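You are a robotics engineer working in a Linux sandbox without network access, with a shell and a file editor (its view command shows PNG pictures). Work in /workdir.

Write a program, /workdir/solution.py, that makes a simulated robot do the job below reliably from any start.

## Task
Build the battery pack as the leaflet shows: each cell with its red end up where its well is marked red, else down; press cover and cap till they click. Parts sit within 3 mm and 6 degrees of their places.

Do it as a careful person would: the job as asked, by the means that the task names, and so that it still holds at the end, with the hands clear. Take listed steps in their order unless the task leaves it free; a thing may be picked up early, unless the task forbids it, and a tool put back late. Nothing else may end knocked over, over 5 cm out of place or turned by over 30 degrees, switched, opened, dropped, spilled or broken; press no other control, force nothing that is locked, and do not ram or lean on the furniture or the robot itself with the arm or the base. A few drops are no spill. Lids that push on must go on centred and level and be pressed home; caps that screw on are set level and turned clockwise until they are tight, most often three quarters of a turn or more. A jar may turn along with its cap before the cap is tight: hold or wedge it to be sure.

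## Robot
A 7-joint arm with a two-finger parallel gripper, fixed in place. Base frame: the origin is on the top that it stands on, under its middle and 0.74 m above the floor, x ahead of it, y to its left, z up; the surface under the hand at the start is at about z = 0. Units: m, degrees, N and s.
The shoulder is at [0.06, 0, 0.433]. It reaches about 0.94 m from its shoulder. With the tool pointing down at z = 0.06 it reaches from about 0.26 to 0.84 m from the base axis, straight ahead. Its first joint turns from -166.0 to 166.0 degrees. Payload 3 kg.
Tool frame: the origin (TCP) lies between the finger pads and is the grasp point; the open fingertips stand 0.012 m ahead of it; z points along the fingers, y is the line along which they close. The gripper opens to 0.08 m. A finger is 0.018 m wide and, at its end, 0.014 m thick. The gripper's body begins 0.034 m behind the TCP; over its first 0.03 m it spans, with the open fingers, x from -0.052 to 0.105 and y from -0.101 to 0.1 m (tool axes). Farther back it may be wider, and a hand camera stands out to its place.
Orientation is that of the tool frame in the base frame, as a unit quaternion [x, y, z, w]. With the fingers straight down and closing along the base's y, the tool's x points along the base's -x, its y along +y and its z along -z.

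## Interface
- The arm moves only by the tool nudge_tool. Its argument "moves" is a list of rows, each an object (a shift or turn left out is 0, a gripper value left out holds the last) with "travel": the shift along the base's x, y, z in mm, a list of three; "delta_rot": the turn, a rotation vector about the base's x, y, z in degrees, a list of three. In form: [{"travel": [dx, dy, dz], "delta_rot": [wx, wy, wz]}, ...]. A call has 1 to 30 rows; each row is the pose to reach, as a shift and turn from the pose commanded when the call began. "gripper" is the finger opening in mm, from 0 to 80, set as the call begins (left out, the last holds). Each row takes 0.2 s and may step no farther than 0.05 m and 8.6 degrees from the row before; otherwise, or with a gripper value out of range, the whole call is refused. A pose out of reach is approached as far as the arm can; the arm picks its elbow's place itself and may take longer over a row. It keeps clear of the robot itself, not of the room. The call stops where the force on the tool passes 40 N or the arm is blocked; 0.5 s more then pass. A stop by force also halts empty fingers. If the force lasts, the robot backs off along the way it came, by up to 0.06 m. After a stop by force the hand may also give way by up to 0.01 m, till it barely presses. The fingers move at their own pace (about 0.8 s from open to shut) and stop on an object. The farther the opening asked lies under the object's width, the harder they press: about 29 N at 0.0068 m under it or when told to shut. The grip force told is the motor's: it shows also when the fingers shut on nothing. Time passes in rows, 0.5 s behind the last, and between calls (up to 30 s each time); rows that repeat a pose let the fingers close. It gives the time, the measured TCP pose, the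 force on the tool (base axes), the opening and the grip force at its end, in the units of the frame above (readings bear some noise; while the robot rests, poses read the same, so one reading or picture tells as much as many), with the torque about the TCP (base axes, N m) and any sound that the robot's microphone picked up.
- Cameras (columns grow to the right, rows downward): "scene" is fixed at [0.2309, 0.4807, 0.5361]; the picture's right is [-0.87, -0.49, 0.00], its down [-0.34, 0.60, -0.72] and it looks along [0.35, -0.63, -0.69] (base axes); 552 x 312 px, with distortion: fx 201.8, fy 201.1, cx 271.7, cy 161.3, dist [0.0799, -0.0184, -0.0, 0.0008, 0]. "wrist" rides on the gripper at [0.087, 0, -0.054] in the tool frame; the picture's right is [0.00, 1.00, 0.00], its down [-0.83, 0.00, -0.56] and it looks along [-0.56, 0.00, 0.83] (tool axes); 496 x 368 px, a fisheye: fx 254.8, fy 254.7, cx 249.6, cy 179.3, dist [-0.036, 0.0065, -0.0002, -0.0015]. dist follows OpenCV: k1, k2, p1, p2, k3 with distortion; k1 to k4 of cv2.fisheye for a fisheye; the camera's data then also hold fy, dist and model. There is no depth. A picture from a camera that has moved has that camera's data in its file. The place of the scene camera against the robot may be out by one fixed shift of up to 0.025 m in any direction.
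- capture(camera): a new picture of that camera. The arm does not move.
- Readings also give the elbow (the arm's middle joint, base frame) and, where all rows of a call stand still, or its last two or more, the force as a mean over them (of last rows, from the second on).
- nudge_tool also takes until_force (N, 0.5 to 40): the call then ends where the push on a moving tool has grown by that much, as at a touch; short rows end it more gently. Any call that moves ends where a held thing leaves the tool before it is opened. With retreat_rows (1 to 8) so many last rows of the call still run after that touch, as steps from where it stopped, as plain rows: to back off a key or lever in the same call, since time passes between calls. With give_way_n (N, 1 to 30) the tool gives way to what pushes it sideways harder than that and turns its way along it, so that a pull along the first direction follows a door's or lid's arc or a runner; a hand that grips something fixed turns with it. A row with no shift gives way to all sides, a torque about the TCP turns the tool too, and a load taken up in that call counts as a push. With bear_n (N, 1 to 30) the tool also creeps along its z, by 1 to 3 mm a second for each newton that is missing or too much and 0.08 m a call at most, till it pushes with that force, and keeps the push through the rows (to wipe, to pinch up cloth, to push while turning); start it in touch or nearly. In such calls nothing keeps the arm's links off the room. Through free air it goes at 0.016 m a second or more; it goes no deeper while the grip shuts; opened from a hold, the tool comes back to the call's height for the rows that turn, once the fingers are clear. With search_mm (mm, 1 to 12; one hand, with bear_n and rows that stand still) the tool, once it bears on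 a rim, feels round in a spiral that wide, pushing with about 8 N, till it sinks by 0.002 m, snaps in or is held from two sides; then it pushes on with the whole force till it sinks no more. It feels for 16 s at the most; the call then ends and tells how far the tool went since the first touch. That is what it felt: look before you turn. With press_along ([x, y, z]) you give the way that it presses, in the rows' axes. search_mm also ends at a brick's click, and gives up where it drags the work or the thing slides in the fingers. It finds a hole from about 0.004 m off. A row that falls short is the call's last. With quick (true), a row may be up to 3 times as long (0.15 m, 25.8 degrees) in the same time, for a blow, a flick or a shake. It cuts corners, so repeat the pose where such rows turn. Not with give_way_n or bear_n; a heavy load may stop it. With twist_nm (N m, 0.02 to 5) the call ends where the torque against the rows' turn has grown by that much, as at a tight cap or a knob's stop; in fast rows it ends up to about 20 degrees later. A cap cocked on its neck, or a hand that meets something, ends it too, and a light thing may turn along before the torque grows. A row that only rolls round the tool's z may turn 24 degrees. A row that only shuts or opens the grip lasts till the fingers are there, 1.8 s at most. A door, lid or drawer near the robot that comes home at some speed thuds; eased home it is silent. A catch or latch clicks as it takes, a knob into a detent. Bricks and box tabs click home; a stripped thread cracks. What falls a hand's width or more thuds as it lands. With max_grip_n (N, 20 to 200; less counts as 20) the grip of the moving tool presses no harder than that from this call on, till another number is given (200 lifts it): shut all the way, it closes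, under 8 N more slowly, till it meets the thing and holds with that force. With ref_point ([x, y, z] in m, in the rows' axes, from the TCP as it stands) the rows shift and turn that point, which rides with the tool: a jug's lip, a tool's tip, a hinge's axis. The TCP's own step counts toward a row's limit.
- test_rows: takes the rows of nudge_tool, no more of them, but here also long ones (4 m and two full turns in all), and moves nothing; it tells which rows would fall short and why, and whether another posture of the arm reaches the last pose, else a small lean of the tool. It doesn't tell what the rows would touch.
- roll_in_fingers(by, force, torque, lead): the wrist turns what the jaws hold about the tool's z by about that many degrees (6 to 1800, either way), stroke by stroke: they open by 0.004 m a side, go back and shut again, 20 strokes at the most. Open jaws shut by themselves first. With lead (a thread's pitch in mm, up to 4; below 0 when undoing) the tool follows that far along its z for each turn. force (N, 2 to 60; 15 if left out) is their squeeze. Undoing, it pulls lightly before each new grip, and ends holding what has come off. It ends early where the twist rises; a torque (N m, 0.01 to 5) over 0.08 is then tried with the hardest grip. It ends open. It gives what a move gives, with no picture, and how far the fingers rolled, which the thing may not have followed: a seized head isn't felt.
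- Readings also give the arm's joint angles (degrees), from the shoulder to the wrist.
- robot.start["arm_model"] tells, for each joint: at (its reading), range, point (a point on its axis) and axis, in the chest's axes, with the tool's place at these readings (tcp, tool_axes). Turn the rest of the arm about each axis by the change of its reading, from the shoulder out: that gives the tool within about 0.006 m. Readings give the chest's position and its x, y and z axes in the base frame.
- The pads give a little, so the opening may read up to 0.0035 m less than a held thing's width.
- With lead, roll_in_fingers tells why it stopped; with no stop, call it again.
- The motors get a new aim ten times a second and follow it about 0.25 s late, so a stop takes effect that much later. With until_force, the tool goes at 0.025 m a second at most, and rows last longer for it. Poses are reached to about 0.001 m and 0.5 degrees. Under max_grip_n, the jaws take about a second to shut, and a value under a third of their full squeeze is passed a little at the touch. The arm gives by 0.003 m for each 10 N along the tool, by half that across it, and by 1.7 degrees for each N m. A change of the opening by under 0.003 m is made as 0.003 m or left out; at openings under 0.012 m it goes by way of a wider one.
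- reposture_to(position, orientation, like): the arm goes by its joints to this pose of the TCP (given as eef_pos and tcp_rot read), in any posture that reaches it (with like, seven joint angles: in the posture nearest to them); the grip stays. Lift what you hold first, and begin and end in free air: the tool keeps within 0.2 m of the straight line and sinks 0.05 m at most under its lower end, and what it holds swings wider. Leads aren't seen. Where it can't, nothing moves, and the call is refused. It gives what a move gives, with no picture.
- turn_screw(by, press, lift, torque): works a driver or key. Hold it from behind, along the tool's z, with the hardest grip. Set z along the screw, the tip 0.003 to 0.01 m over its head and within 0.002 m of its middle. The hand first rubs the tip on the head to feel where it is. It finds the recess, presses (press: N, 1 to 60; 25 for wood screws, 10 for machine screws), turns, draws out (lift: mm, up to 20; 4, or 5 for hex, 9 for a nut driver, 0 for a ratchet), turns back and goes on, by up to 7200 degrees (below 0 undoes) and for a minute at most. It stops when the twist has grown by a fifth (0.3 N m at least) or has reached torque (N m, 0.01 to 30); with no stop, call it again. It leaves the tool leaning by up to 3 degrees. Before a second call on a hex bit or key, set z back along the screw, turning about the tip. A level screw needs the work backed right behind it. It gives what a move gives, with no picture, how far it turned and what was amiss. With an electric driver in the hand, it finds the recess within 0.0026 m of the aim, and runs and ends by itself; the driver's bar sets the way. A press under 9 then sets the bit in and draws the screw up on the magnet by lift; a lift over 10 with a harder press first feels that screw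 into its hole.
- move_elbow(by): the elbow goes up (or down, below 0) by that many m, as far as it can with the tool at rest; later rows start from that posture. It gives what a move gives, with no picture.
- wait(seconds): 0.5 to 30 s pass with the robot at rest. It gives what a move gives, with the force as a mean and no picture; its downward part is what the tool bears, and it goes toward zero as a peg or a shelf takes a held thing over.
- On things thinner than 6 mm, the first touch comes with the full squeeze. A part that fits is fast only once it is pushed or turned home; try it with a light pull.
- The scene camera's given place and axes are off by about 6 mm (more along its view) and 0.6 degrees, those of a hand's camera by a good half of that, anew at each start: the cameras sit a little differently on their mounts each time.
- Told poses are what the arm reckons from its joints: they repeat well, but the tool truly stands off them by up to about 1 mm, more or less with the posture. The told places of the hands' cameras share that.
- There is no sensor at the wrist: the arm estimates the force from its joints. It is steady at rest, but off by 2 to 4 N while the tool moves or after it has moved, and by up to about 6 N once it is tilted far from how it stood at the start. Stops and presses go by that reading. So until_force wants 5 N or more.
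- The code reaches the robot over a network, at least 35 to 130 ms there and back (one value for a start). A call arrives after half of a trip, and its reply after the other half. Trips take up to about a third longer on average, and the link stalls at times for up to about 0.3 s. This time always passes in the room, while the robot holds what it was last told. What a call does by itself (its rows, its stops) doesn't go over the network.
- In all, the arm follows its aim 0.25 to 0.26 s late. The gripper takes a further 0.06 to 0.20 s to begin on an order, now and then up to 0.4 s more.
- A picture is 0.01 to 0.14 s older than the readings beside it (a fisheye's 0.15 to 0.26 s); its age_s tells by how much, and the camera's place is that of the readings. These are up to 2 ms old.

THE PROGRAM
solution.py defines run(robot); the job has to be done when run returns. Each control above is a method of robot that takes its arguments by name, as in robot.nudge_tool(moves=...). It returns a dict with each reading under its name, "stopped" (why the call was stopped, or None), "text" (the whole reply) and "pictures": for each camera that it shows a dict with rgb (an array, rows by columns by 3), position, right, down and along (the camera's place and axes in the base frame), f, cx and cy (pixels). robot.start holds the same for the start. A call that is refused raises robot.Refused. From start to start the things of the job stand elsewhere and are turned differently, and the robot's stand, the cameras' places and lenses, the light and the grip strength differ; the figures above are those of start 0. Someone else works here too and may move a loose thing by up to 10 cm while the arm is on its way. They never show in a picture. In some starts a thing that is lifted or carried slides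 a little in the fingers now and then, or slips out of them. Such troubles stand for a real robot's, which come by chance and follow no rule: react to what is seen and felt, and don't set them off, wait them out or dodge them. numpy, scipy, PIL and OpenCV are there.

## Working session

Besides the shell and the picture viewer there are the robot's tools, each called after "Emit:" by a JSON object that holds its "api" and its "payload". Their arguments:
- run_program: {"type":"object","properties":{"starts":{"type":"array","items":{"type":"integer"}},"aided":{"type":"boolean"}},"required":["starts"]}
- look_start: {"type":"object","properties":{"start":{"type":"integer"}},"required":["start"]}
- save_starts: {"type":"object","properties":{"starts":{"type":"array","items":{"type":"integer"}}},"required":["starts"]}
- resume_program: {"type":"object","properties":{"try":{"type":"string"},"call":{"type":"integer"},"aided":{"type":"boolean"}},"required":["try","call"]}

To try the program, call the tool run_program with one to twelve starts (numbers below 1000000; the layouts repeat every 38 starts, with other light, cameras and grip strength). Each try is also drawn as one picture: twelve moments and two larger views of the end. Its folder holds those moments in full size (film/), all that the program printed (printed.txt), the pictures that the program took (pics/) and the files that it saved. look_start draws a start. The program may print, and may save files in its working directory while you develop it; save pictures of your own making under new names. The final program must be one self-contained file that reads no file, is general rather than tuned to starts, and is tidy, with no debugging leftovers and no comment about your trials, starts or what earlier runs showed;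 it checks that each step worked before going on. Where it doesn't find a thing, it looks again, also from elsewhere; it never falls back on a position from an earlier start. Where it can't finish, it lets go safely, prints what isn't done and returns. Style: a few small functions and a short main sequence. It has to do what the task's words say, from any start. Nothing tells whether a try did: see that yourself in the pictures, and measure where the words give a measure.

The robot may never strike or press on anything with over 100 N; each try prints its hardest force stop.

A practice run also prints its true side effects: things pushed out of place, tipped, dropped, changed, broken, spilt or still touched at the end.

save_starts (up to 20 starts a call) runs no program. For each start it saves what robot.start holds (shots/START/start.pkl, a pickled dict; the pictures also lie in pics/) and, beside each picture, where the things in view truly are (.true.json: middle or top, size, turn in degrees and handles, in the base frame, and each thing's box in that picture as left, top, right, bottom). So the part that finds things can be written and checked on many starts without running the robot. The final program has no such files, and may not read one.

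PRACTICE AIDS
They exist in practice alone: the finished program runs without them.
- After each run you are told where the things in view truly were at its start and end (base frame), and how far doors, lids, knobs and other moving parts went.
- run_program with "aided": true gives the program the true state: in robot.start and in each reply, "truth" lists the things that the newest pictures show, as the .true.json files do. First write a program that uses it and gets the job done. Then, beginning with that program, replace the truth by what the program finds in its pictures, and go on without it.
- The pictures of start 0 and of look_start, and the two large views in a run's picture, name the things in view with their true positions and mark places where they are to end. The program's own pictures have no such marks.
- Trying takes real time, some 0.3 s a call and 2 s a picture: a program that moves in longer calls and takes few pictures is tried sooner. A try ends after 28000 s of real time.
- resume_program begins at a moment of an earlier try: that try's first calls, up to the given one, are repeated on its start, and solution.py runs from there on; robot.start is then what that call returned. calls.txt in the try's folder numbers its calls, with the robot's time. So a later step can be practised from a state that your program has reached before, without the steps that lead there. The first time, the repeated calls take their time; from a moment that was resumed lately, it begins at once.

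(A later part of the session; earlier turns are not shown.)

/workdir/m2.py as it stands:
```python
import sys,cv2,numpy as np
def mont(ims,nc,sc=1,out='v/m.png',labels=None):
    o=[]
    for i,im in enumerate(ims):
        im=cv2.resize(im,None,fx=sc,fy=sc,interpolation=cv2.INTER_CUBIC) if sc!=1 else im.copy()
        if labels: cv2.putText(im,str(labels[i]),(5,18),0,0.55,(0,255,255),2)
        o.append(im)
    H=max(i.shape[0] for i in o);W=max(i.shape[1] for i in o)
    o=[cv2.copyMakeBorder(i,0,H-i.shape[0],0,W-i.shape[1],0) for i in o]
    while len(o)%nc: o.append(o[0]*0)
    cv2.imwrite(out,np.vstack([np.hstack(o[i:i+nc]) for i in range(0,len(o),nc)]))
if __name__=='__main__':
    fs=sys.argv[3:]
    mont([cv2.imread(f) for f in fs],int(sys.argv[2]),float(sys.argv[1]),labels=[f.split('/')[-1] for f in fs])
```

```bash
cd /workdir && cat src/d_arm.py src/e_bench.py
```

```text
# ---------------------------------------------------------------- the arm

SHOULDER = np.array([0.06, 0, 0.433])
WRIST_MIDDLE = -45 * DEG    # the middle of the last joint's range
PLINTH = [box((-200, 148), (-131, 217), (75, 100)), box((-60, 125), (-70, 70), (100, 430))]
HAND = [box((-26, 26), (-101, 101), (-130, -34)), box((-52, -26), (-101, 101), (-130, -45)),
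        box((26, 101), (-22, 22), (-100, -53)), box((60, 88), (-22, 22), (-53, -38))]


class Setback(Exception):
    """A step did not work."""


def fingers(opening):
    """The fingers as solids in the tool's frame."""
    half = opening / MM / 2
    return [solid for s in (-1, 1) for solid in (box((-9, 9), (s * half, s * (half + 14.5)), (-12, 12)),
                                                 box((-11, 11), (s * (half + 4), s * (half + 28)), (-40, -12)))]


def polar(tool):
    """A tool pose as the arm takes it: reach, bearing, height, the wrist's twist, pitch and roll."""
    x, y, z, yaw, pitch, roll = numbers(pose(-SHOULDER[0]) @ tool @ DOWN)
    bearing = np.arctan2(y, x)
    return np.array([np.hypot(y, x), bearing, z, wrap(bearing - yaw - WRIST_MIDDLE), pitch, roll])


def from_polar(reach, bearing, z, twist, pitch=0.0, roll=0.0):
    x, y = SHOULDER[0] + reach * np.cos(bearing), reach * np.sin(bearing)
    return pose(x, y, z, bearing - twist - WRIST_MIDDLE, pitch, roll) @ DOWN


def cramp(tool):
    """How much nearer to the shoulder a tool pose brings the wrist than the folded elbow allows."""
    shoulder = apply(inv(tool), SHOULDER)
    return max(0, 0.213 - np.hypot(norm(shoulder[:2]) - 0.088, shoulder[2] + 0.207))


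def at_least(tool, height):
    return raised(tool, max(0, height - tool[2, 3]))


def crossing(start, goal, height):
    """The corners of a way from above one tool pose to above another, which turns the hand clear of the base."""
    ends = [at_least(T, height) for T in (start, goal)]
    if norm(ends[0] - ends[1]) < 0.1:
        return ends
    return [ends[0], *(from_polar(0.3, *p[1:]) for p in map(polar, ends) if p[0] < 0.3), ends[1]]


class Arm:
    """Moves the tool to poses in the base frame, and takes pictures with the hand's camera."""

    def __init__(self, robot):
        self.robot, self.state = robot, robot.start
        self.aim = self.pose                # the pose last commanded
        self.load = self.held = None        # the part in the fingers, and its pose in the tool's frame
        self.clicks = 0
        self.tried = []                     # tool poses that have been tried on the part now in work
        picture, camera = robot.start["pictures"]["wrist"], np.eye(4)
        camera[:3] = np.transpose([picture[key] for key in ("right", "down", "along", "position")])
        self.mount = inv(self.pose) @ camera

    @property
    def pose(self):
        T = pose(*self.state["eef_pos"])
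        T[:3, :3] = Rotation.from_quat(self.state["tcp_rot"]).as_matrix()
        return T

    @property
    def opening(self):
        return self.state["gripper_width"]

    def call(self, control, **arguments):
        try:
            reply = getattr(self.robot, control)(**arguments)
        except self.robot.Refused as refusal:
            raise Setback(f"the robot refused: {refusal}") from None
        self.clicks += "snap" in reply.get("heard", "")
        return reply

    def look(self):
        return View(self.call("capture", camera="wrist")["pictures"]["wrist"], self.pose, self.mount, self.opening)

    def path(self, goals, pace=1):
        """Poses, a row apart, that swing round the shoulder through the goals."""
        poses = []
        for a, b in itertools.pairwise(polar(T) for T in [self.aim, *goals]):
            d = b - a
            length, turn = norm([d[0], d[1] * max(a[0], b[0]), d[2]]), norm([d[1] - d[3], d[4], d[5]])
            rows = int(max(length / 0.045 / pace, turn / (8 * DEG) / max(pace, 1))) + 1
            poses += [from_polar(*p) for p in np.linspace(a, b, rows + 1)[1:]]
        return poses

    def rows(self, poses):
        return [{"travel": ((T - self.aim)[:3, 3] / MM).tolist(),
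                 "delta_rot": Rotation.from_matrix((T @ inv(self.aim))[:3, :3]).as_rotvec(degrees=True).tolist()}
                for T in poses]

    def reaches(self, goal, height):
        """Whether the arm can cross over at that height and come down to the goal."""
        poses = self.path(crossing(self.aim, goal, height) + [goal], 4)
        return "would fall short" not in self.call("test_rows", moves=self.rows(poses))

    def attempt(self, *goals, **options):
        """Moves through the goals. Gives False if the arm was stopped on the way."""
        poses = self.path(goals, 0.6 if self.load else 1)
        for first in range(0, len(poses), 20):
            leg = poses[first:first + 20]
            self.state = self.call("nudge_tool", moves=self.rows(leg), **options)
            stopped = self.state["stopped"] or ""
            if self.load and ("left the tool" in stopped or self.opening < 0.005):
                name, self.load, self.aim = self.load.name, None, self.pose
                raise Setback(f"the {name} slipped from the fingers")
            if "as much as was asked" in stopped:
                self.aim = raised(leg[-1], (self.pose - leg[-1])[2, 3])
                return False
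            if stopped or "out of reach" in self.state["text"] or apart(self.pose, leg[-1]) > 0.01:
                self.aim = self.pose
                return False
            self.aim = self.pose if "bear_n" in options else leg[-1]
        return True

    def move(self, *goals, **options):
        """Moves through the goals and comes to rest."""
        if not self.attempt(*goals, goals[-1], **options):
            raise Setback((self.state["stopped"] or "the arm fell short").split(";")[0])
        if norm((self.pose - self.aim)[:3, 3]) > 1.5 * MM and norm(self.state["wrist_force"]) < 5:
            self.aim = self.pose

    def home_in(self, goal, **options):
        """Moves to the goal, making up for half of the error with which the arm has met its last aim."""
        self.aim = from_polar(*(polar(self.aim) + wrap(polar(self.pose) - polar(self.aim)) / 2))
        self.move(goal, **options)

    def travel(self, goal, height, **options):
        """Rises to the height, crosses over and comes down to the goal."""
        if not self.reaches(goal, height):
            self.unwind()
        up, *way, over = crossing(self.aim, goal, height)
        self.move(up, up, *way, over, over, goal, **options)

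    def unwind(self):
        """Takes the hand away from the base, and the elbow back into the upright plane, which it leaves for work there."""
        reach, bearing = polar(self.aim)[:2]
        wound, goal = np.abs(self.state["joint angles"])[[2, 4]].max() > 45, from_polar(0.42, bearing, 0.28, 0)
        if wound or reach < 0.28:
            self.attempt(at_least(self.aim, 0.2))
            self.attempt(from_polar(0.42, bearing, 0.28, polar(self.aim)[3]), goal)
        if wound:
            note("  unwinding", self.state["joint angles"])  #D
            with contextlib.suppress(Setback):
                self.state = self.call("reposture_to", position=goal[:3, 3].tolist(),
                                       orientation=Rotation.from_matrix(goal[:3, :3]).as_quat().tolist(),
                                       like=[bearing / DEG, 0, 0, 148, 0, 32, WRIST_MIDDLE / DEG])
                self.aim = self.pose
                note("  unwound", self.state["joint angles"])  #D

    def grip(self, opening):
        self.move(self.aim, gripper=float(np.clip(opening / MM, 0, 80)))

    def release(self):
        """Lets go, and lifts the hand clear."""
        self.load = None
        self.grip(self.opening + 0.008)
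        self.move(raised(self.aim, 0.05))


# ---------------------------------------------------------------- the bench

def best_find(part, views, centre, reach):
    """The pose of a part that shows plainly in the views, or None."""
    (T, score), = scan(part, views, centre, reach, 1)
    T, match = fit(part, T, views, UPRIGHT, (8, 6, 4, 3, 2, 2))
    note("find", part.name, fmt(T), score, match)  #D
    return pose(*T[:2, 3], 0, numbers(T)[3]) if score * match > 0.25 else None


def find_case(arm):
    """Looks all round for the case, from where the hand is and then from either side."""
    reach, bearing, z, twist = polar(arm.pose)[:4]
    for swing in (0, -0.6, 0.6):
        for turn in (twist, -120 * DEG, 0, 120 * DEG):
            arm.travel(from_polar(min(reach, 0.4) if swing else reach, bearing + swing, max(z, 0.33), turn), 0.33)
            case = best_find(CASE, [arm.look()], pose(*arm.pose[:2, 3]), 0.45)
            if case is not None:
                return case
    raise Setback("the case was not found")


def survey(arm, case, twist=0.0):
    """Views of the table all round the case."""
    views = []
    for x, y in ((-0.2, 0.1), (-0.2, -0.1), (0.2, -0.1), (0.2, 0.1)):
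        reach, bearing = polar(case @ pose(x, y) @ DOWN)[:2]
        spot = np.clip(reach, 0.33, 0.6), np.clip(bearing, -2.5, 2.5), 0.27
        arm.travel(from_polar(*spot, twist - WRIST_MIDDLE, 20 * DEG), 0.27, gripper=80)
        views.append(arm.look())
    return views


def circle(arm, case):
    """Close views of the case from several sides."""
    reach, bearing = polar(case @ DOWN)[:2]
    views = []
    for twist, z, back, pitch in ((90, 0.16, 0, 0), (0, 0.14, -0.02, -15), (-90, 0.11, 0.03, 0), (0, 0.1, 0.03, 0)):
        arm.travel(from_polar(reach, bearing, z, twist * DEG, pitch * DEG) @ pose(-back), 0.1)
        views.append(arm.look())
    return views


def calibrate(arm, case, views):
    """Fits the camera's mount and the case's pose together. Gives the case, with x towards its latch."""
    x, match = adjust(CASE, views, lambda x, view: inv(view.camera @ pose(*x[:6])) @ case @ pose(*x[6:]),
                      [0.01] * 3 + [0.02] * 3 + [0.02, 0.02, 0, 0.2], (12, 8, 5, 3, 2, 2))
    note("calib", fmt(pose(*x[:6])), fmt(case @ pose(*x[6:])), match)  #D
    if match < 0.5:
        raise Setback("the case could not be measured")
    arm.mount, case = arm.mount @ pose(*x[:6]), case @ pose(*x[6:])
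    for view in views:
        view.camera = view.tool @ arm.mount
    latch, solids = line((61, -10, 28), (61, 10, 28), (1, 0, 0), RED)[:, 0], moved(case, CASE.solids)
    return max(CASE.turned(case), key=lambda T: colour_at(apply(T, latch), views, solids) @ RED)


def solids_of(things):
    return [solid for part, T in things for solid in moved(T, part.solids)]


def on_seat(part, T, seat):
    off = inv(seat) @ T
    return norm(off[:3, 3]) < 0.004 and tilt(off) < 3 * DEG and (not part.turns or abs(numbers(off)[3]) < 4 * DEG)


def colours_agree(part, T, views, others):
    """Whether a cap shows orange, a standing cell the right end, and a tilted one its red band and green sleeve."""
    if part is CAP:
        red, _, blue = colour_at(apply(T, disc(0, 0, 14.8, 10, RED)[:, 0]), views)
        return red > 1.3 * blue
    if part.turns:
        return True
    if tilt(T) < 30 * DEG:
        end = apply(T, np.concatenate([disc(0, 0, 43, 7, RED), disc(0, 0, 39, 11, RED)])[:, 0])
        return (redness(colour_at(end, views, moved(T, part.solids))) > 0.12) == (part is RED_CELL)
    rings = [apply(T, disc(0, 0, z, 11, RED)[:, 0]) for z in (39 if part is RED_CELL else 4, 21)]
    band, sleeve = (colour_at(ring[np.argsort(ring[:, 2])[-7:]], views, others) for ring in rings)
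    return redness(band) > 0.2 and greenness(sleeve) > 0.15


def red_wells(case, views):
    """The wells that are marked red."""
    solids = moved(case, CASE.solids)
    marks = {well: apply(case, disc(*well, FLOOR / MM, 4, RED)[:, 0]) for well in WELLS}
    wells = [well for well, mark in marks.items() if redness(colour_at(mark, views, solids)) > 0.2]
    if len(wells) != SUPPLY[RED_CELL]:
        raise Setback("the marks of the wells could not be read")
    return wells


class Bench:
    """What is known of the things on the table. A thing is a part and its pose."""

    def __init__(self, arm):
        self.arm = arm
        case = find_case(arm)
        far = survey(arm, case)
        case = best_find(CASE, far, case, 0.15)
        if case is None:
            raise Setback("the case was not found")
        close = circle(arm, case)
        self.case = calibrate(arm, case, far + close)
        self.red_wells = red_wells(self.case, close)
        leaflet = best_find(LEAFLET, far, case, 0.5)
        self.fixed = [] if leaflet is None else [(LEAFLET, leaflet)]
        self.pack, self.loose = [(CASE, self.case)], []
        self.doubted = []                                   # poses at which a part was sought in vain
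        self.observe(far, case, 0.5)
        self.bounds = [T[:2, 3] for _, T in self.loose]     # the table reaches at least this far

    def others(self, part=None, T=None):
        """All things but that part at about T."""
        return [(kind, at) for kind, at in self.fixed + self.pack + self.loose if kind is not part or apart(at, T) > 0.015]

    def forget(self, part, T):
        self.loose = [(kind, at) for kind, at in self.loose if kind is not part or apart(at, T) > 0.015]

    def recall(self, part, T):
        """Where the part that was at T has last been seen, if that is close by."""
        for kind, at in self.loose:
            if kind is part and apart(at, T) < 0.012:
                return pose(*(at - T)[:3, 3]) @ T
        raise Setback(f"the {part.name} is no longer where it was")

    def missing(self, part):
        return SUPPLY[part] - sum(kind is part for kind, _ in self.pack + self.loose)

    def cross(self, goal, **options):
        """Takes the hand, with what it holds, over everything to a pose above the goal."""
        arm = self.arm
        points = lattice(HAND + fingers(0.08) + (moved(arm.held, arm.load.solids) if arm.load else []), 0.02)
        top = lattice(solids_of(self.pack + self.loose), 1)[:, 2].max()
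        height = top + 0.015 + max(T[2, 3] - apply(T, points)[:, 2].min() for T in (arm.aim, goal))
        for height in height + np.arange(0, 0.15, 0.02):
            way = arm.path(crossing(arm.aim, goal, height))
            if min(gap(apply(at_least(T, height), points), solids_of(self.fixed)) for T in way) > 0.008:
                break
        arm.travel(at_least(goal, height), height, **options)

    def clear_spots(self, part):
        """Poses in which a part could stand on the table with room around it."""
        solids, centre = PLINTH + solids_of(self.others()), self.case[:2, 3]
        spots = [pose(*(centre + share * (end - centre))) for end in self.bounds for share in (0.5, 0.65, 0.8, 0.95)]
        spots.sort(key=lambda T: abs(polar(T)[0] - 0.48) / 4 - gap(apply(T, np.array([[0, 0, 0.02], [0, 0, 0.08]])), solids))
        poses = [T @ pose(yaw=yaw * DEG) for T in spots[:4] for yaw in range(0, 360, 30)]
        return [T for T in poses if gap(apply(T, lattice(part.solids)), solids) > 0.005] or poses

    def settled(self, part, T):
        """The pose of a part that stands at about T on the table or in a hole; None if it can't be standing there."""
        floor = 0
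        for kind, at in self.others():
            if kind.floor is not None and not part.turns:
                if gap(np.array([[*T[:2, 3], at[2, 3] + 0.01]]), moved(at, kind.solids)) < 0:
                    floor = at[2, 3] + kind.floor
        return pose(*T[:2, 3], floor, numbers(T)[3]) if tilt(T) < 4 * DEG and T[2, 3] < floor + 0.005 else None

    def measure(self, part, T, views, spans=(6, 4, 3, 2, 2), loosely=False):
        """Fits a part near a pose. Gives its pose and match, which is 0 if its colours are wrong."""
        stands = [(kind, at) for kind, at in self.loose if kind is STAND and part is not STAND]
        others, standing = solids_of(stands + self.fixed + self.pack), self.settled(part, T)
        start = T if standing is None else standing
        T, match = fit(part, start, views, FREE if loosely or standing is None else LEVEL, spans, others)
        return T, match * colours_agree(part, T, views, others)

    def admit(self, part, T, match):
        """Lists a loose part if it shows plainly and stands where nothing else does, or as a cell in a hole."""
        def nested(holder, cell, at):
            return holder.floor is not None and not cell.turns and tilt(at) < 30 * DEG

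        things = [(kind, at) for kind, at in self.others() if not nested(kind, part, T) and not nested(part, kind, at)]
        doubt = 0 if self.settled(part, T) is not None else sum(apart(T, at) < 0.015 for at in self.doubted)
        if match > 0.5 + 0.08 * doubt and gap(lattice(moved(T, part.solids)), solids_of(things) + [TABLE]) > 0:
            self.loose.append((part, T))
            note("  seen", part.name, fmt(T), match)  #D

    def observe(self, views, centre, reach):
        """Brings the loose things up to date, as far as the views show them within reach of centre."""
        for part, count in SUPPLY.items():
            if sum(kind is part for kind, _ in self.pack) >= count:
                continue
            shown = [T for kind, T in self.loose if kind is part and apart(T, centre) < reach
                     and any(view.shows(apply(T, lattice(part.solids, 1))).mean() > 0.6 for view in views)]
            for T in shown:
                self.forget(part, T)
            guesses = shown + [T for T, score in scan(part, views, pose(*centre[:2, 3]), reach, 3 * count) if score > 0.4]
            guesses += [T @ pose(yaw=np.pi / 2) for T in guesses if part is CAP]
            for T, match in sorted((self.measure(part, T, views) for T in guesses), key=lambda found: -found[1]):
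                self.admit(part, T, match)

    def search(self, views, centre, reach):
        """Observes, and seeks what is then missing on top of other things, tilted or, if it is a cell, lying."""
        self.observe(views, centre, reach)
        for part in [part for part in SUPPLY if part.grasps and self.missing(part) > 0]:
            guesses, count = [], int(25 * reach)
            for z in np.arange(0, 0.07, 0.015):
                level = pose(*centre[:2, 3], z)
                guesses += scan(part, views, level, reach, count)
                if not part.turns:
                    guesses += [(T @ LAID[part], score) for T, score in scan(LYING, views, raised(level, CELL_RADIUS), reach, count)]
            found = [self.measure(part, T, views, (*spans, 4, 3, 2, 2), True)
                     for T, score in guesses if score > 0.25 for spans in ((4,), (10, 8, 6))]
            for T, match in sorted(found, key=lambda found: -found[1]):
                if self.missing(part) > 0:
                    standing = self.settled(part, T)
                    self.admit(part, T if standing is None else standing, match)

    def look_around(self, spot):
        """Searches the table round a spot, from three sides."""
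        reach, bearing = polar(spot)[:2]
        views = []
        for twist in (-110, 0, 110):
            self.cross(from_polar(np.clip(reach, 0.36, 0.7), bearing, 0.16, twist * DEG), gripper=80)
            views.append(self.arm.look())
        self.search(views, spot, 0.2)

    def find(self, part):
        """A loose part of that kind: a fallen one if there is one, else the nearest. Surveys the table if none is known."""
        for twist in (0, -90 * DEG, None):
            poses = [T for kind, T in self.loose if kind is part]
            if poses:
                return min(poses, key=lambda T: apart(T, self.case) - tilt(T) - 20 * max(0, T[2, 3] - STAND.floor))
            if twist is not None:
                self.search(survey(self.arm, self.case, twist), self.case, 0.55)
        raise Setback(f"no {part.name} was found")

    def seat(self, guide, offset):
        return dict(self.pack)[guide] @ offset

    def adopt(self, part, seat):
        """Takes a loose part that sits on the seat into the pack. Gives whether there was one."""
        for kind, T in self.loose:
            T = min(kind.turned(T), key=lambda turned: norm(turned - seat))
            if kind is part and on_seat(part, T, seat):
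                self.forget(part, T)
                self.pack.append((part, pose(*T[:2, 3], seat[2, 3], numbers(T)[3])))
                return True
        return False

    def track(self, guide, view, solids=()):
        """Measures a part of the pack anew."""
        index = [part for part, _ in self.pack].index(guide)
        others = solids_of(self.pack[:index] + self.pack[index + 1:]) + list(solids)
        T, match = fit(guide, self.pack[index][1], [view], LEVEL / 100, (3, 2, 2), others)
        note("  track", guide.name, fmt(inv(self.case) @ T)[:4], match)  #D
        if match > 0.5:
            self.pack[index] = guide, T
```

```bash
cd /workdir && cat src/f_job.py src/dev.py build.py
```

```text
# ---------------------------------------------------------------- taking a part

HAND_POINTS = lattice(HAND, 0.012)


def strain(tool, opening, solids):
    """How much a tool pose is to be avoided: for want of room, for its lean, for the wrist's twist or cramp."""
    solids = [(middle, half) for middle, half in solids if apart(middle, tool) < 0.16 + norm(half)]
    body, tips = (gap(apply(tool, points), solids) for points in (HAND_POINTS, lattice(fingers(opening), 0.004)))
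    twist = polar(tool)[3]
    return (4 * max(0, 1 - body / 0.012) ** 2 + 4 * max(0, 1 - tips / 0.0025) ** 2
            + tilt(tool @ DOWN) / (20 * DEG) + 0.2 * abs(twist) + (twist / (140 * DEG)) ** 16
            + (cramp(at_least(tool, 0.13)) / 0.025) ** 2)


def plan(arm, bench, part, T, grasps, seats, limit=25):
    """The easiest way to take a part from T to one of some seats: the grasp, T turned to suit it, and the seat."""
    def taking(tool, grasp):
        eye = (raised(tool, 0.02) @ arm.mount)[:3, 3]
        return (grasp.cost + strain(tool, grasp.width + 0.016, solids) + 6 * hidden(corners, eye, PLINTH).mean()
                + 1.5 * sum(norm(tool - tried) < 0.05 for tried in arm.tried))

    solids, corners = [TABLE] + PLINTH + solids_of(bench.others(part, T)), apply(T, lattice(part.solids, 1))
    starts = part.turned(T)
    take = np.array([[taking(start @ grasp.tool, grasp) for start in starts] for grasp in grasps])
    put = np.array([[strain(raised(seat, part.drop) @ grasp.tool, grasp.width + 0.004, solids) for seat in seats]
                    for grasp in grasps])
    arm.unwind()
    while (costs := take.min(1) + put.min(1)).min() < limit:
        best = costs.argmin()
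        grasp, start, seat = grasps[best], take[best].argmin(), put[best].argmin()
        if not arm.reaches(starts[start] @ grasp.tool, 0.15):
            take[best, start] = np.inf
        elif not arm.reaches(seats[seat] @ grasp.tool, 0.17):
            put[best, seat] = np.inf
        else:
            note("  plan", part.name, fmt(starts[start]), "grasp", fmt(grasp.tool @ DOWN), "cost", take[best, start], put[best, seat], "unreached", np.isinf(take).sum(), np.isinf(put).sum(), "twists", np.round([polar(P @ grasp.tool)[3] / DEG for P in (starts[start], seats[seat])]))  #D
            return grasp, starts[start], seats[seat]
    raise Setback(f"the hand can't get at the {part.name}")


def approach(arm, bench, part, T, grasp):
    """Brings the open hand close over a part, and sees that it is still there, with room round it. Gives its pose."""
    def crowding():
        return strain(T @ grasp.tool, grasp.width + 0.016, solids_of(bench.others(part, T)))

    planned = crowding()
    bench.cross(raised(T @ grasp.tool, 0.08), gripper=min(80, grasp.width / MM + 18))
    bench.observe([arm.look()], T, 0.16)
    T = bench.recall(part, T)
    if crowding() > planned + 3:
        raise Setback(f"something is in the way of the {part.name}")
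    arm.move(raised(T @ grasp.tool, 0.022), until_force=10)
    seen, match = bench.measure(part, T, [arm.look()])
    note("  near", fmt(seen), match)  #D
    if match < 0.4 or apart(seen, T) > 0.005:
        raise Setback(f"the {part.name} is not where it was seen")
    return seen


def pick(arm, bench, part, T, grasp):
    """Grips a part, and measures how it lies in the fingers."""
    bench.doubted.append(T)
    arm.tried.append(T @ grasp.tool)
    T = approach(arm, bench, part, T, grasp)
    tool = T @ grasp.tool
    if not arm.attempt(tool, tool, until_force=8) and arm.pose[2, 3] > tool[2, 3] + 0.003:
        raise Setback(f"the hand met something over the {part.name}")
    arm.grip(0)
    if abs(arm.opening - grasp.width) > 0.004:
        arm.grip(max(arm.opening, grasp.width) + 0.012)
        raise Setback(f"the {part.name} was not gripped")
    seen, match = bench.measure(part, T, [arm.look()], (4, 3, 2, 2))
    note("  gripped", fmt(inv(grasp.tool) @ inv(seen) @ arm.pose), match)  #D
    bench.doubted.pop()
    bench.forget(part, T)
    arm.load, arm.held = part, inv(arm.pose) @ (seen if match > 0.4 else T)


def check_hold(arm, bench):
    """Sees whether the held part has slid or turned between the pads, and notes how it lies now. Gives the view."""
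    def slid(x):
        return pose(x[0], x[3], x[1], 0, x[2]) @ arm.held

    view = arm.look()
    (_, before), (x, after) = (
        adjust(arm.load, [view], lambda x, _: inv(arm.mount) @ slid(x), leeway, spans, solids_of(bench.pack))
        for leeway, spans in (([2e-5, 2e-5, 5e-4, 5e-4], (2, 2)), ([0.01, 0.01, 0.2, 5e-4], (16, 12, 8, 6, 4, 3, 2, 2))))
    note("  in hand", np.round(x / [MM, MM, DEG, MM], 1), before, after, "SLID" if after > before + 0.15 else "")  #D
    if after > before + 0.15:
        arm.held = slid(x)
    return view


# ---------------------------------------------------------------- placing a part

def set_down(arm, bench, spot):
    """Puts the held part on the table."""
    bench.cross(spot @ inv(arm.held))
    check_hold(arm, bench)
    arm.move(raised(spot @ inv(arm.held), 0.008), until_force=10)
    arm.attempt(raised(arm.aim, -0.02), until_force=6)
    part = arm.load
    arm.release()
    bench.loose.append((part, spot))
    bench.observe([arm.look()], spot, 0.1)


def stand_up(arm, bench, part, T):
    """Stands a lying cell on a clear spot. If the hand has no room to slant, it only lays the cell where there is."""
    spots = bench.clear_spots(part)
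    try:
        grasp, T, spot = plan(arm, bench, part, T, SLANTED, spots, 11)
    except Setback:
        solids = PLINTH + solids_of(bench.others(part, T))
        spots = sorted((raised(spot, CELL_RADIUS) @ LAID[part] for spot in spots),
                       key=lambda spot: strain(spot @ SLANTED[0].tool, 0.04, solids))
        grasp, T, spot = plan(arm, bench, part, T, OVERHEAD, spots[:8])
    pick(arm, bench, part, T, grasp)
    set_down(arm, bench, spot)


def enter(arm, bench, seat):
    """Feels for the way in by light touches, each where it is likeliest after the misses so far."""
    part, spots = arm.load, np.mgrid[-3:3.1:0.25, -3:3.1:0.25].reshape(2, -1).T * MM
    prior = odds = np.exp(-norm(spots @ arm.pose[:2, :3] / [1.4 * MM, 0.8 * MM, 1.4 * MM], axis=1) ** 2)
    for touch in range(1, 31):
        held = arm.held
        goal = pose(*spots[odds.argmax()], part.entry) @ seat @ inv(held)
        arm.home_in(raised(goal, 0.0025))
        sank = arm.attempt(raised(goal, -0.005), until_force=6) or arm.pose[2, 3] < goal[2, 3] - 0.003
        note("  peck", spots[odds.argmax()] / MM, ((arm.pose @ held - seat)[:3, 3] / MM).round(1), sank)  #D
        odds = odds * (1 - 0.9 * np.exp(-(norm(spots - (arm.pose @ held - seat)[:2, 3], axis=1) / (0.8 * MM)) ** 4))
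        if (sank and part.turns) or touch % 5 == 0:
            check_hold(arm, bench)
        if sank and tilt(arm.pose @ arm.held) < 2 * DEG:
            return
        if sank or arm.held is not held:
            odds = prior
            arm.move(raised(arm.aim, 0.012))
    raise Setback(f"the {part.name} did not go in")


def press(arm, clicks):
    """Pushes straight down until there has been a click more than that."""
    for force in (12, 20, 30, 30):
        if arm.clicks == clicks:
            arm.attempt(*[arm.aim] * 8, bear_n=force, press_along=[0, 0, -1])
    if arm.clicks == clicks:
        raise Setback(f"the {arm.load.name} did not click")


def insert(arm, bench, guide, offset):
    """Lowers the held part onto its seat, which lies at an offset from a part of the pack, and sees where it is then."""
    part, clicks = arm.load, arm.clicks
    bench.cross(bench.seat(guide, offset) @ inv(arm.held))
    view = check_hold(arm, bench)
    bench.track(guide, view, moved(view.tool @ arm.held, part.solids))
    seat = bench.seat(guide, offset)
    arm.move(raised(seat @ inv(arm.held), part.entry + 0.007), until_force=10)
    enter(arm, bench, seat)
    arm.attempt(raised(arm.aim, (seat @ inv(arm.held) - arm.aim)[2, 3] + part.drop - MM), until_force=6)
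    note("  lowered", fmt(inv(seat) @ arm.pose @ arm.held))  #D
    if part.clicks:
        press(arm, clicks)
    arm.release()
    view = arm.look()
    T, match = bench.measure(part, seat, [view])
    note("  seated", fmt(inv(seat) @ T), match)  #D
    seen = match > 0.4 and on_seat(part, T, seat)
    if not seen and not part.clicks:
        raise Setback(f"the {part.name} is not in its place")
    bench.loose.append((part, T if seen else seat))
    bench.track(guide, view, moved(seat, part.solids))


# ---------------------------------------------------------------- the job

def put_aside(arm, bench):
    """Lifts the hand, and sets down what it holds."""
    arm.attempt(raised(arm.aim, 0.04))
    if arm.load:
        part, grasp = arm.load, Grasp(inv(arm.held), arm.opening)
        set_down(arm, bench, plan(arm, bench, part, arm.pose @ arm.held, [grasp], bench.clear_spots(part))[2])


def advance(arm, bench, part, guide, offset):
    """Takes a part of that kind a step nearer to its seat: a lying cell is stood up, anything else is put in."""
    T = bench.find(part)
    if not part.turns and tilt(T) > 35 * DEG:
        stand_up(arm, bench, part, T)
    else:
        grasp, T, seat = plan(arm, bench, part, T, part.grasps, part.turned(bench.seat(guide, offset)))
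        pick(arm, bench, part, T, grasp)
        insert(arm, bench, guide, inv(bench.seat(guide, pose())) @ seat)


def install(arm, bench, part, guide, offsets):
    """Fills the seats that lie at some offsets from a part of the pack. After a setback, it looks again and goes on."""
    trouble, arm.tried, clicks = None, [], arm.clicks
    for _ in range(len(offsets) + 14):
        try:
            if trouble is not None:
                put_aside(arm, bench)
                bench.look_around(trouble)
                trouble = None
            if not part.clicks or arm.clicks > clicks:
                offsets = [offset for offset in offsets if not bench.adopt(part, bench.seat(guide, offset))]
            if not offsets:
                return
            note("==", part.name, fmt(offsets[0])[:3])  #D
            advance(arm, bench, part, guide, offsets[0])
        except Setback as setback:
            note("SETBACK", setback, fmt(arm.pose))  #D
            print(f"Trying again, as {setback}.")
            trouble = arm.pose if trouble is None else trouble
    raise Setback(f"the {part.name} could not be put in")


def steps(red_wells):
    """The leaflet's steps: a kind of part, the part that guides it, and its seats as seen from that part."""
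    wells = {RED_CELL: red_wells, WHITE_CELL: [well for well in WELLS if well not in red_wells]}
    return [(SPACER, CASE, [pose(z=FLOOR)]),
            *((cell, SPACER, [pose(x * MM, y * MM) for x, y in wells[cell]]) for cell in wells),
            (BOARD, SPACER, [pose(z=CELL_HEIGHT)]),
            (COVER, SPACER, [pose(z=RIM - FLOOR)]),
            (CAP, COVER, [pose(0.026, 0, 0.0605)])]


def run(robot):
    arm, bench = Arm(robot), None
    try:
        bench = Bench(arm)
        for step in steps(bench.red_wells):
            install(arm, bench, *step)
        print("The battery pack is built.")
    except Setback as setback:
        built = [part for part, _ in bench.pack] if bench else []
        left = [part.name for part, count in SUPPLY.items() if part.grasps and built.count(part) < count]
        print(f"Stopped, as {setback}. Still to be put in: {', '.join(left)}.")
        with contextlib.suppress(Setback):
            put_aside(arm, bench)
    with contextlib.suppress(Setback):
        arm.move(at_least(arm.aim, 0.22))


import pickle, sys, time
LOG = []
def fmt(T):
    if T is None: return None
    n = numbers(T); return np.r_[n[:3] / MM, n[3:] / DEG].round(1).tolist()
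def note(*a):
    s = ' '.join('%.2f' % v if isinstance(v, (float, np.floating)) else str(v) for v in a)
    TEXT.append('[%d] ' % len(LOG) + s)
TEXT = []
_look = Arm.look
def look(self):
    r = self.robot.capture(camera="wrist"); pic = r["pictures"]["wrist"]
    LOG.append((sys._getframe(1).f_code.co_name, pic, self.pose, self.opening, self.mount, r.get('truth'), self.state['time']))
    return View(pic, self.pose, self.mount, self.opening)
Arm.look = look
_attempt = Arm.attempt
SKIP = ('stopped','text','time','eef_pos','tcp_rot','wrist_force','wrist_torque','gripper_width','finger_force','joint angles','elbow','chest position','chest axes','truth','pictures',"joints allow a turn about the tool's z of")
def attempt(self, *goals, **o):
    ok = _attempt(self, *goals, **o); s = self.state
    extra = {k: v for k, v in s.items() if k not in SKIP and 'mean' not in k and not k.startswith('stopped')}
    err = (self.pose - goals[-1])[:3, 3] / MM
    why = (s['stopped'] or '').split(': ', 1)[-1].replace("the force on the tool changed by as much as was asked; the commanded pose now lies on the row's line, as far along as the tool got", 'TOUCH')
    if (why and (why != 'TOUCH' or sys._getframe(1).f_code.co_name != 'enter')) or extra or 'bear_n' in o or o.get('gripper') == 0 or norm(err) > 2.5:
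        note('   mv t=%.0f' % s['time'], o, 'err', err.round(1), why[:150], extra or '', 'F', s['wrist_force'], 'w', round(s['gripper_width'] / MM, 1), s['finger_force'])
    return ok
Arm.attempt = attempt
_run = run
def run(robot):
    t = time.process_time()
    try: _run(robot)
    except Exception:
        import traceback; note(traceback.format_exc()); print(traceback.format_exc().splitlines()[-1])
    finally:
        note('cpu', time.process_time() - t)
        pickle.dump(LOG, open('log.pkl', 'wb')); open('notes.txt', 'w').write('\n'.join(TEXT) + '\n')
import sys,re
names=['a_geom','b_parts','c_vision','d_arm','e_bench']+[a for a in sys.argv[1:] if a!='final']
s=''.join(open(f'/workdir/src/{n}.py').read().rstrip('\n').lstrip('\n')+'\n\n\n' for n in names).rstrip('\n')+'\n'
if 'final' in sys.argv: s=''.join(l for l in s.splitlines(True) if not l.rstrip().endswith('#D'))
else: s+=open('/workdir/src/dev.py').read()
open('/workdir/solution.py','w').write(s); compile(s,'solution.py','exec'); print(len(s.splitlines()),'lines')
```

```bash
cd /workdir && grep -v "  seen" runs/023_start6/notes.txt | cut -c1-220 | head -90; cat t21.py; cat dv.py; cat show.py
```

```text
[1] find case [464.4, 199.6, -1.5, 0.1, 0.0, 0.0] 0.58 0.82
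[5] find case [462.2, 202.8, -6.8, -0.0, 0.0, 0.0] 0.69 0.70
[9] calib [-1.9, -1.3, -5.5, -0.0, 0.1, 0.1] [459.8, 200.1, -0.0, 0.1, 0.0, 0.0] 0.82
[9] find leaflet [501.6, 425.9, -0.4, 2.0, 0.0, 0.0] 0.77 0.98
[9] == spacer [0.0, 0.0, 14.3]
[9]   plan spacer [293.2, 300.5, -0.0, 33.0, 0.0, -0.0] grasp [0.0, 0.0, 33.0, 0.0, 0.0, 0.0] cost 0.22 0.25 unreached 0 0 twists [64. 72.]
[11]   near [293.3, 300.8, 0.0, 33.1, -0.0, -0.0] 0.92
[11]    mv t=64 {'gripper': 0.0} err [ 0.   0.1 -0.1]   F [-0.5, 0.1, 1.7] w 56.80 40.80
[12]   gripped [0.3, -0.1, 0.1, 0.1, -0.2, 0.1] 0.84
[13]   in hand [ 0.1 -0.1 -0.3  0. ] 0.86 0.87 
[13]   track case [0.1, 0.1, 0.0, -0.0] 0.75
[13]   peck [0. 0.] [-0.  -0.2 12.2] True
[14]   in hand [ 0.4 -0.3 -0.   0. ] 0.86 0.89 
[14]    mv t=75 {'until_force': 6} err [ 0.2 -0.1  0.4] TOUCH  F [-0.2, 0.3, 3.8] w 56.80 39.90
[14]   lowered [0.2, -0.0, -0.6, -0.1, -0.0, 0.1]
[15]   seated [0.2, -0.2, -0.6, -0.2, -0.1, -0.1] 0.97
[15]   track case [0.0, -0.0, 0.0, -0.0] 0.56
[15] == red-up cell [-39.0, 13.0, 0.0]
[15]   plan red-up cell [426.6, 290.4, -0.0, 90.0, 0.0, 0.0] grasp [0.0, 0.0, 44.0, 0.0, 0.0, 0.0] cost 0.02 0.15 unreached 0 0 twists [ -7. -44.]
[17]   near [424.8, 290.8, -0.0, 90.0, 0.0, 0.0] 0.85
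[17]    mv t=91 {'gripper': 0.0} err [-0.3 -0.3  0. ]   F [0.2, 1.3, 2.0] w 21.20 40.90
[18]   gripped [0.7, -0.1, 0.0, 0.0, 0.1, 0.1] 0.81
[18] SETBACK the red-up cell slipped from the fingers [425.0, 247.7, 129.6, -73.5, -0.1, 179.9]
[21] == red-up cell [-39.0, 13.0, 0.0]
[21] SETBACK the hand can't get at the red-up cell [425.4, 247.4, 160.2, 149.4, -0.0, 179.9]
[24] == red-up cell [-39.0, 13.0, 0.0]
[24] SETBACK the hand can't get at the red-up cell [425.9, 247.2, 159.9, 149.0, 0.1, 179.9]
[27] == red-up cell [-39.0, 13.0, 0.0]
[27] SETBACK the hand can't get at the red-up cell [425.6, 247.1, 159.6, 149.1, 0.0, 179.7]
[30] == red-up cell [-39.0, 13.0, 0.0]
[30] SETBACK the hand can't get at the red-up cell [425.6, 246.9, 160.2, 149.1, -0.2, -179.9]
[33] == red-up cell [-39.0, 13.0, 0.0]
[33] SETBACK the hand can't get at the red-up cell [425.5, 246.4, 160.0, 149.0, -0.3, 180.0]
[36] == red-up cell [-39.0, 13.0, 0.0]
[36] SETBACK the hand can't get at the red-up cell [425.6, 246.4, 160.4, 149.0, 0.0, -179.9]
[39] == red-up cell [-39.0, 13.0, 0.0]
[39] SETBACK the hand can't get at the red-up cell [425.1, 246.4, 159.8, 149.0, -0.1, -180.0]
[39]   unwinding [110.7, -30.1, -80.7, 149.0, -44.1, 45.6, -13.5]
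[39]   unwound [34.8, -6.5, -0.8, 151.9, -0.2, 34.6, -44.7]
[42] == red-up cell [-39.0, 13.0, 0.0]
[42] SETBACK the hand can't get at the red-up cell [425.0, 245.3, 160.0, 149.1, 0.0, -179.9]
[45] == red-up cell [-39.0, 13.0, 0.0]
[45] SETBACK the hand can't get at the red-up cell [424.3, 245.0, 159.8, 149.0, -0.1, -179.9]
[45]   unwinding [110.9, -31.6, -81.1, 149.0, -45.5, 46.4, -13.0]
[45]   unwound [32.9, -6.6, 1.0, 152.0, -0.1, 34.5, -45.1]
[48] == red-up cell [-39.0, 13.0, 0.0]
[48] SETBACK the hand can't get at the red-up cell [424.7, 246.0, 160.0, 148.6, 0.1, 179.6]
[51] == red-up cell [-39.0, 13.0, 0.0]
[51] SETBACK the hand can't get at the red-up cell [425.0, 246.1, 159.9, 148.7, -0.1, -179.9]
[51]   unwinding [111.3, -31.6, -81.2, 148.8, -45.4, 46.4, -12.3]
[51]   unwound [32.8, -6.7, 1.3, 152.2, -0.1, 34.2, -45.0]
[54] == red-up cell [-39.0, 13.0, 0.0]
[54] SETBACK the hand can't get at the red-up cell [425.5, 246.9, 160.1, 149.0, -0.3, 179.5]
[57] == red-up cell [-39.0, 13.0, 0.0]
[57] SETBACK the hand can't get at the red-up cell [425.6, 247.4, 160.0, 148.7, -0.3, 179.8]
[57]   unwinding [110.9, -29.3, -80.7, 148.9, -42.6, 45.3, -14.4]
[57]   unwound [34.6, -6.5, -0.6, 151.8, -0.2, 35.0, -44.8]
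[60] == red-up cell [-39.0, 13.0, 0.0]
[60] SETBACK the hand can't get at the red-up cell [425.9, 247.7, 159.9, 149.1, 0.2, 179.9]
[63] == red-up cell [-39.0, 13.0, 0.0]
[63] SETBACK the hand can't get at the red-up cell [425.4, 247.8, 159.5, 149.1, 0.1, -179.9]
[63]   unwinding [111.8, -33.0, -81.7, 148.8, -47.3, 47.1, -11.5]
[63]   unwound [34.3, -6.6, -0.2, 152.1, -0.5, 34.3, -44.7]
[66] == red-up cell [-39.0, 13.0, 0.0]
[66] SETBACK the hand can't get at the red-up cell [425.6, 247.7, 159.6, 149.1, 0.0, 179.6]
[69] == red-up cell [-39.0, 13.0, 0.0]
[69] SETBACK the hand can't get at the red-up cell [426.2, 247.6, 159.9, 149.0, 0.0, 179.6]
[69] cpu 102.49
from dv import *
import re
def setup(run):
    V=views(run); b=Bench.__new__(Bench); b.loose=[]; b.fixed=[]; b.doubted=[]
    txt=open(f'runs/{run}/notes.txt').read()
    n=eval(re.search(r'calib \[.*?\] (\[.*?\])',txt).group(1)); b.case=pose(*np.array(n[:3])*MM,n[3]*DEG); b.pack=[(CASE,b.case),(SPACER,raised(b.case,FLOOR))]
    M=inv(V[-1].tool)@V[-1].camera
    for v in V: v.camera=v.tool@M
    return V,b
if __name__=='__main__':
    V,b=setup('018_start17')
    vs=V[23:26]
    for T,sc in scan(LYING,vs,pose(.5,-.27,.011),.2,4): print(fmt(T),sc)
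    T0=scan(LYING,vs,pose(.519,-.284,.011),.02,1)[0][0]
    ims=[]
    for part in (RED_CELL,WHITE_CELL):
        T,m=b.measure(part,T0@LAID[part],vs,(12,8,6,4,3,2,2),True); print(part.name,fmt(T),m)
        for v in vs:
            u=v.pixels(apply(inv(v.camera),T0[:3,3])); ims.append(draw(v,[(part,T)],6,(u[0]-45,u[1]-45,u[0]+45,u[1]+45)))
    mont(ims,3)
    vs=V[40:43]; print([(fmt(T),s) for T,s in scan(RED_CELL,vs,pose(.348,-.277),.03,1)]); print(b.measure(RED_CELL,pose(.348,-.277),vs)[1]); b.observe(vs,pose(.348,-.277),.2)
import sys,pickle,time
QUIET=False
for f in ('a_geom','b_parts','c_vision','d_arm','e_bench'): exec(open(f'/workdir/src/{f}.py').read())
from m2 import mont
def fmt(T,k=1): n=numbers(T); return np.r_[n[:3]/MM,n[3:]/DEG].round(k).tolist()
NOM=np.eye(4); NOM[:3,:3]=Rotation.from_matrix(np.array([[0,1,0],[-0.8264,0,-0.5631],[-0.5631,0,0.8264]]).T).as_matrix(); NOM[:3,3]=.087,0,-.054
def views(run,mount=None):
    L=pickle.load(open(f'/workdir/runs/{run}/log.pkl','rb')); out=[]
    for tag,pic,tool,w,m,truth,t in L:
        v=View(pic,tool,m if mount is None else mount,w); v.tag=tag; v.w=w; v.truth=truth; v.t=t; out.append(v)
    return out
def startview(s):
    d=pickle.load(open(f'/workdir/shots/{s}/start.pkl','rb')); T=pose(*d['eef_pos']); T[:3,:3]=Rotation.from_quat(d['tcp_rot']).as_matrix()
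    return View(d['pictures']['wrist'],T,NOM,.08)
def draw(v,items=(),sc=2,crop=None):
    im=cv2.resize(v.lens['rgb'][:,:,::-1],None,fx=sc,fy=sc,interpolation=cv2.INTER_CUBIC)
    for part,T in items:
        o=part.outline((inv(T)@v.camera)[:3,3]); P=apply(T,o[:,0]); P=P[v.shows(P,moved(T,part.solids))]
        for u in v.pixels(apply(inv(v.camera),P)): cv2.circle(im,tuple(((u+.5)*sc-.5).round().astype(int)),1,(255,255,0),-1)
    if crop: im=im[int(crop[1]*sc):int(crop[3]*sc),int(crop[0]*sc):int(crop[2]*sc)]
    return im
def note(*a): QUIET or print(*['%.2f'%v if isinstance(v,(float,np.floating)) else v for v in a])
from dv import *
run=sys.argv[1]; V=views(run); idx=[int(a) for a in sys.argv[4:]]
mont([draw(V[i-1],[],float(sys.argv[3])) for i in idx],int(sys.argv[2]),labels=[f'{i} {V[i-1].tag}' for i in idx])
```

```bash
cd /workdir && grep -v "  seen" runs/023_start8/notes.txt | cut -c1-220 | tail -60; ls runs/023_start8 runs/023_start6
```

```text
[47]    mv t=235 {'gripper': 0.0} err [-0.   0.5  0. ]   F [1.0, -1.3, 0.8] w 21.30 26.50
[48]   gripped [0.4, -0.1, -0.0, -0.2, -0.1, -0.1] 0.53
[49]   in hand [ 1.4 -0.9 -0.9 -0.2] 0.63 0.69 
[49]   track spacer [0.6, -2.1, 14.3, 0.2] 0.74
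[49]   peck [0. 0.] [-0.4  0.4 24.7] True
[49]   lowered [0.5, -0.0, 13.1, 0.0, -0.2, -0.1]
[50]   seated [0.2, -0.2, -0.0, -0.0, 0.0, -0.0] 0.74
[50]   track spacer [0.8, -2.0, 14.3, 0.2] 0.70
[50] == white-up cell [39.0, 13.0, 0.0]
[50]   plan white-up cell [263.2, 314.0, 5.0, 90.0, 0.0, 0.0] grasp [0.0, 0.0, 44.0, 0.0, 0.0, 0.0] cost 0.04 0.05 unreached 0 0 twists [12. 14.]
[52]   near [263.5, 314.3, 5.0, 90.0, 0.0, 0.0] 0.83
[52]    mv t=258 {'gripper': 0.0} err [-0.2  0.1 -0.1]   F [-0.1, 1.0, 0.4] w 21.30 27.20
[53]   gripped [0.7, -0.1, 0.1, -0.2, 0.1, 0.1] 0.77
[53] SETBACK the white-up cell slipped from the fingers [262.4, 318.7, 129.6, -89.8, -0.1, -179.9]
[56] == white-up cell [39.0, 13.0, 0.0]
[60]   plan white-up cell [463.5, 672.0, 12.6, -147.5, -16.0, 9.5] grasp [0.0, 0.0, 44.0, 0.0, 30.0, 0.0] cost 1.26 1.55 unreached 27 0 twists [-113.   14.]
[61] SETBACK the white-up cell is no longer where it was [469.8, 684.3, 134.7, 37.2, -13.5, 170.7]
[64] == white-up cell [39.0, 13.0, 0.0]
[64]   unwinding [163.6, 26.9, -100.7, 149.3, 40.3, 43.8, -74.2]
[64]   unwound [58.6, -6.6, 0.5, 152.0, 0.0, 34.4, -44.8]
[64] SETBACK the hand can't get at the white-up cell [275.9, 359.9, 280.0, -76.1, 0.1, -179.9]
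[67] == white-up cell [39.0, 13.0, 0.0]
[67] SETBACK the hand can't get at the white-up cell [275.6, 360.8, 159.9, 174.3, 0.2, 179.8]
[67]   unwinding [131.6, -21.6, -76.0, 149.9, -33.1, 40.9, -21.2]
[67]   unwound [58.1, -6.5, 1.0, 152.0, 0.2, 34.4, -45.0]
[70] == white-up cell [39.0, 13.0, 0.0]
[70] SETBACK the hand can't get at the white-up cell [276.1, 360.3, 159.7, 174.3, -0.3, 179.9]
[70]   unwinding [128.7, -19.1, -72.9, 150.3, -29.2, 39.6, -24.1]
[70]   unwound [58.0, -6.5, 1.3, 152.1, -0.1, 34.1, -44.9]
[73] == white-up cell [39.0, 13.0, 0.0]
[73] SETBACK the hand can't get at the white-up cell [276.9, 360.0, 160.2, 173.9, -0.3, 179.6]
[76] == white-up cell [39.0, 13.0, 0.0]
[76] SETBACK the hand can't get at the white-up cell [277.1, 359.1, 160.3, 173.8, -0.2, 179.8]
[76]   unwinding [136.3, -32.3, -81.3, 148.6, -45.7, 47.4, -12.3]
[76]   unwound [57.5, -6.5, 1.4, 152.0, 0.5, 34.5, -45.5]
[79] == white-up cell [39.0, 13.0, 0.0]
[79] SETBACK the hand can't get at the white-up cell [277.0, 358.8, 159.9, 173.6, -0.3, -180.0]
[79]   unwinding [128.3, -18.8, -72.7, 150.4, -29.4, 39.4, -23.8]
[79]   unwound [57.9, -6.6, 1.0, 152.1, 0.2, 34.2, -45.2]
[82] == white-up cell [39.0, 13.0, 0.0]
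[82] SETBACK the hand can't get at the white-up cell [277.4, 358.6, 159.4, 173.8, -0.1, 179.7]
[85] == white-up cell [39.0, 13.0, 0.0]
[85] SETBACK the hand can't get at the white-up cell [277.5, 358.5, 159.4, 173.9, -0.1, 179.7]
[85]   unwinding [136.2, -31.3, -81.2, 148.6, -44.8, 46.9, -13.0]
[85]   unwound [59.1, -6.5, -0.4, 152.0, 0.2, 34.5, -45.5]
[88] == white-up cell [39.0, 13.0, 0.0]
[88] SETBACK the hand can't get at the white-up cell [277.2, 358.8, 160.1, 173.6, -0.2, -180.0]
[91] == white-up cell [39.0, 13.0, 0.0]
[91] SETBACK the hand can't get at the white-up cell [277.2, 358.5, 159.7, 173.7, -0.4, -179.7]
[91]   unwinding [136.6, -32.3, -81.4, 148.6, -46.2, 47.5, -11.7]
[91]   unwound [57.9, -6.6, 1.0, 152.1, 0.1, 34.2, -45.1]
[94] == white-up cell [39.0, 13.0, 0.0]
[94] SETBACK the hand can't get at the white-up cell [277.3, 359.1, 160.0, 173.5, -0.2, 179.7]
[97] == white-up cell [39.0, 13.0, 0.0]
[97] SETBACK the hand can't get at the white-up cell [277.0, 359.0, 160.0, 173.9, -0.3, 179.6]
[97]   unwinding [136.5, -31.8, -81.5, 148.6, -45.1, 47.1, -12.8]
[97]   unwound [58.7, -6.6, 0.2, 152.1, -0.4, 34.4, -44.4]
[100] == white-up cell [39.0, 13.0, 0.0]
[100] SETBACK the hand can't get at the white-up cell [276.9, 359.9, 160.0, 174.0, 0.3, 179.6]
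[100] cpu 136.77
runs/023_start6:
calls.txt
film
film.png
log.pkl
notes.txt
pics
printed.txt
solution.py

runs/023_start8:
calls.txt
film
film.png
log.pkl
notes.txt
pics
printed.txt
solution.py
```

```bash
cd /workdir && python show.py 023_start6 3 1.2 19 20 21 && cp v/m.png v/m6.png && python show.py 023_start8 3 1.2 54 55 56 65 66 67 && cp v/m.png v/m8.png; grep "seen" runs/023_start6/notes.txt | grep '^\[21\]'; grep "seen" runs/023_start8/notes.txt | grep -E '^\[(56|60|64|67)\]'
```

```text
[21]   seen cell stand [254.6, 160.8, 0.0, 2.6, 0.0, -0.0] 0.80
[21]   seen link board [427.5, 362.0, 0.0, -18.1, 0.0, 0.0] 0.91
[21]   seen white-up cell [523.4, 90.6, 5.0, 0.0, 0.0, 0.0] 0.77
[21]   seen white-up cell [283.0, 135.2, 5.0, 0.0, 0.0, -0.0] 0.74
[21]   seen red-up cell [455.9, 276.8, 11.2, 172.0, 89.5, -177.4] 0.78
[21]   seen white-up cell [226.1, 186.3, 5.0, 0.0, 0.0, 0.0] 0.68
[56]   seen cell stand [225.9, 321.1, 0.0, 33.9, 0.0, 0.0] 0.87
[60]   seen cell stand [225.6, 321.3, -0.0, 34.2, 0.0, 0.0] 0.81
[60]   seen cell stand [323.6, 581.5, -0.0, 55.0, 0.0, 0.0] 0.76
[60]   seen cover [277.6, 745.5, -0.0, 129.4, 0.0, 0.0] 0.73
[60]   seen link board [124.2, 610.0, 0.0, -7.0, 0.0, -0.0] 0.84
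[60]   seen cap [-139.5, 293.4, 0.0, 172.3, 0.0, 0.0] 0.92
[60]   seen white-up cell [463.5, 672.0, 12.6, -0.0, 8.4, -16.6] 0.53
[64]   seen cell stand [324.2, 581.5, -0.0, 55.2, 0.0, 0.0] 0.81
[64]   seen white-up cell [517.0, 793.4, 47.0, 0.0, 16.2, -12.6] 0.58
[67]   seen cell stand [226.4, 321.3, -0.0, 34.0, 0.0, 0.0] 0.77
```

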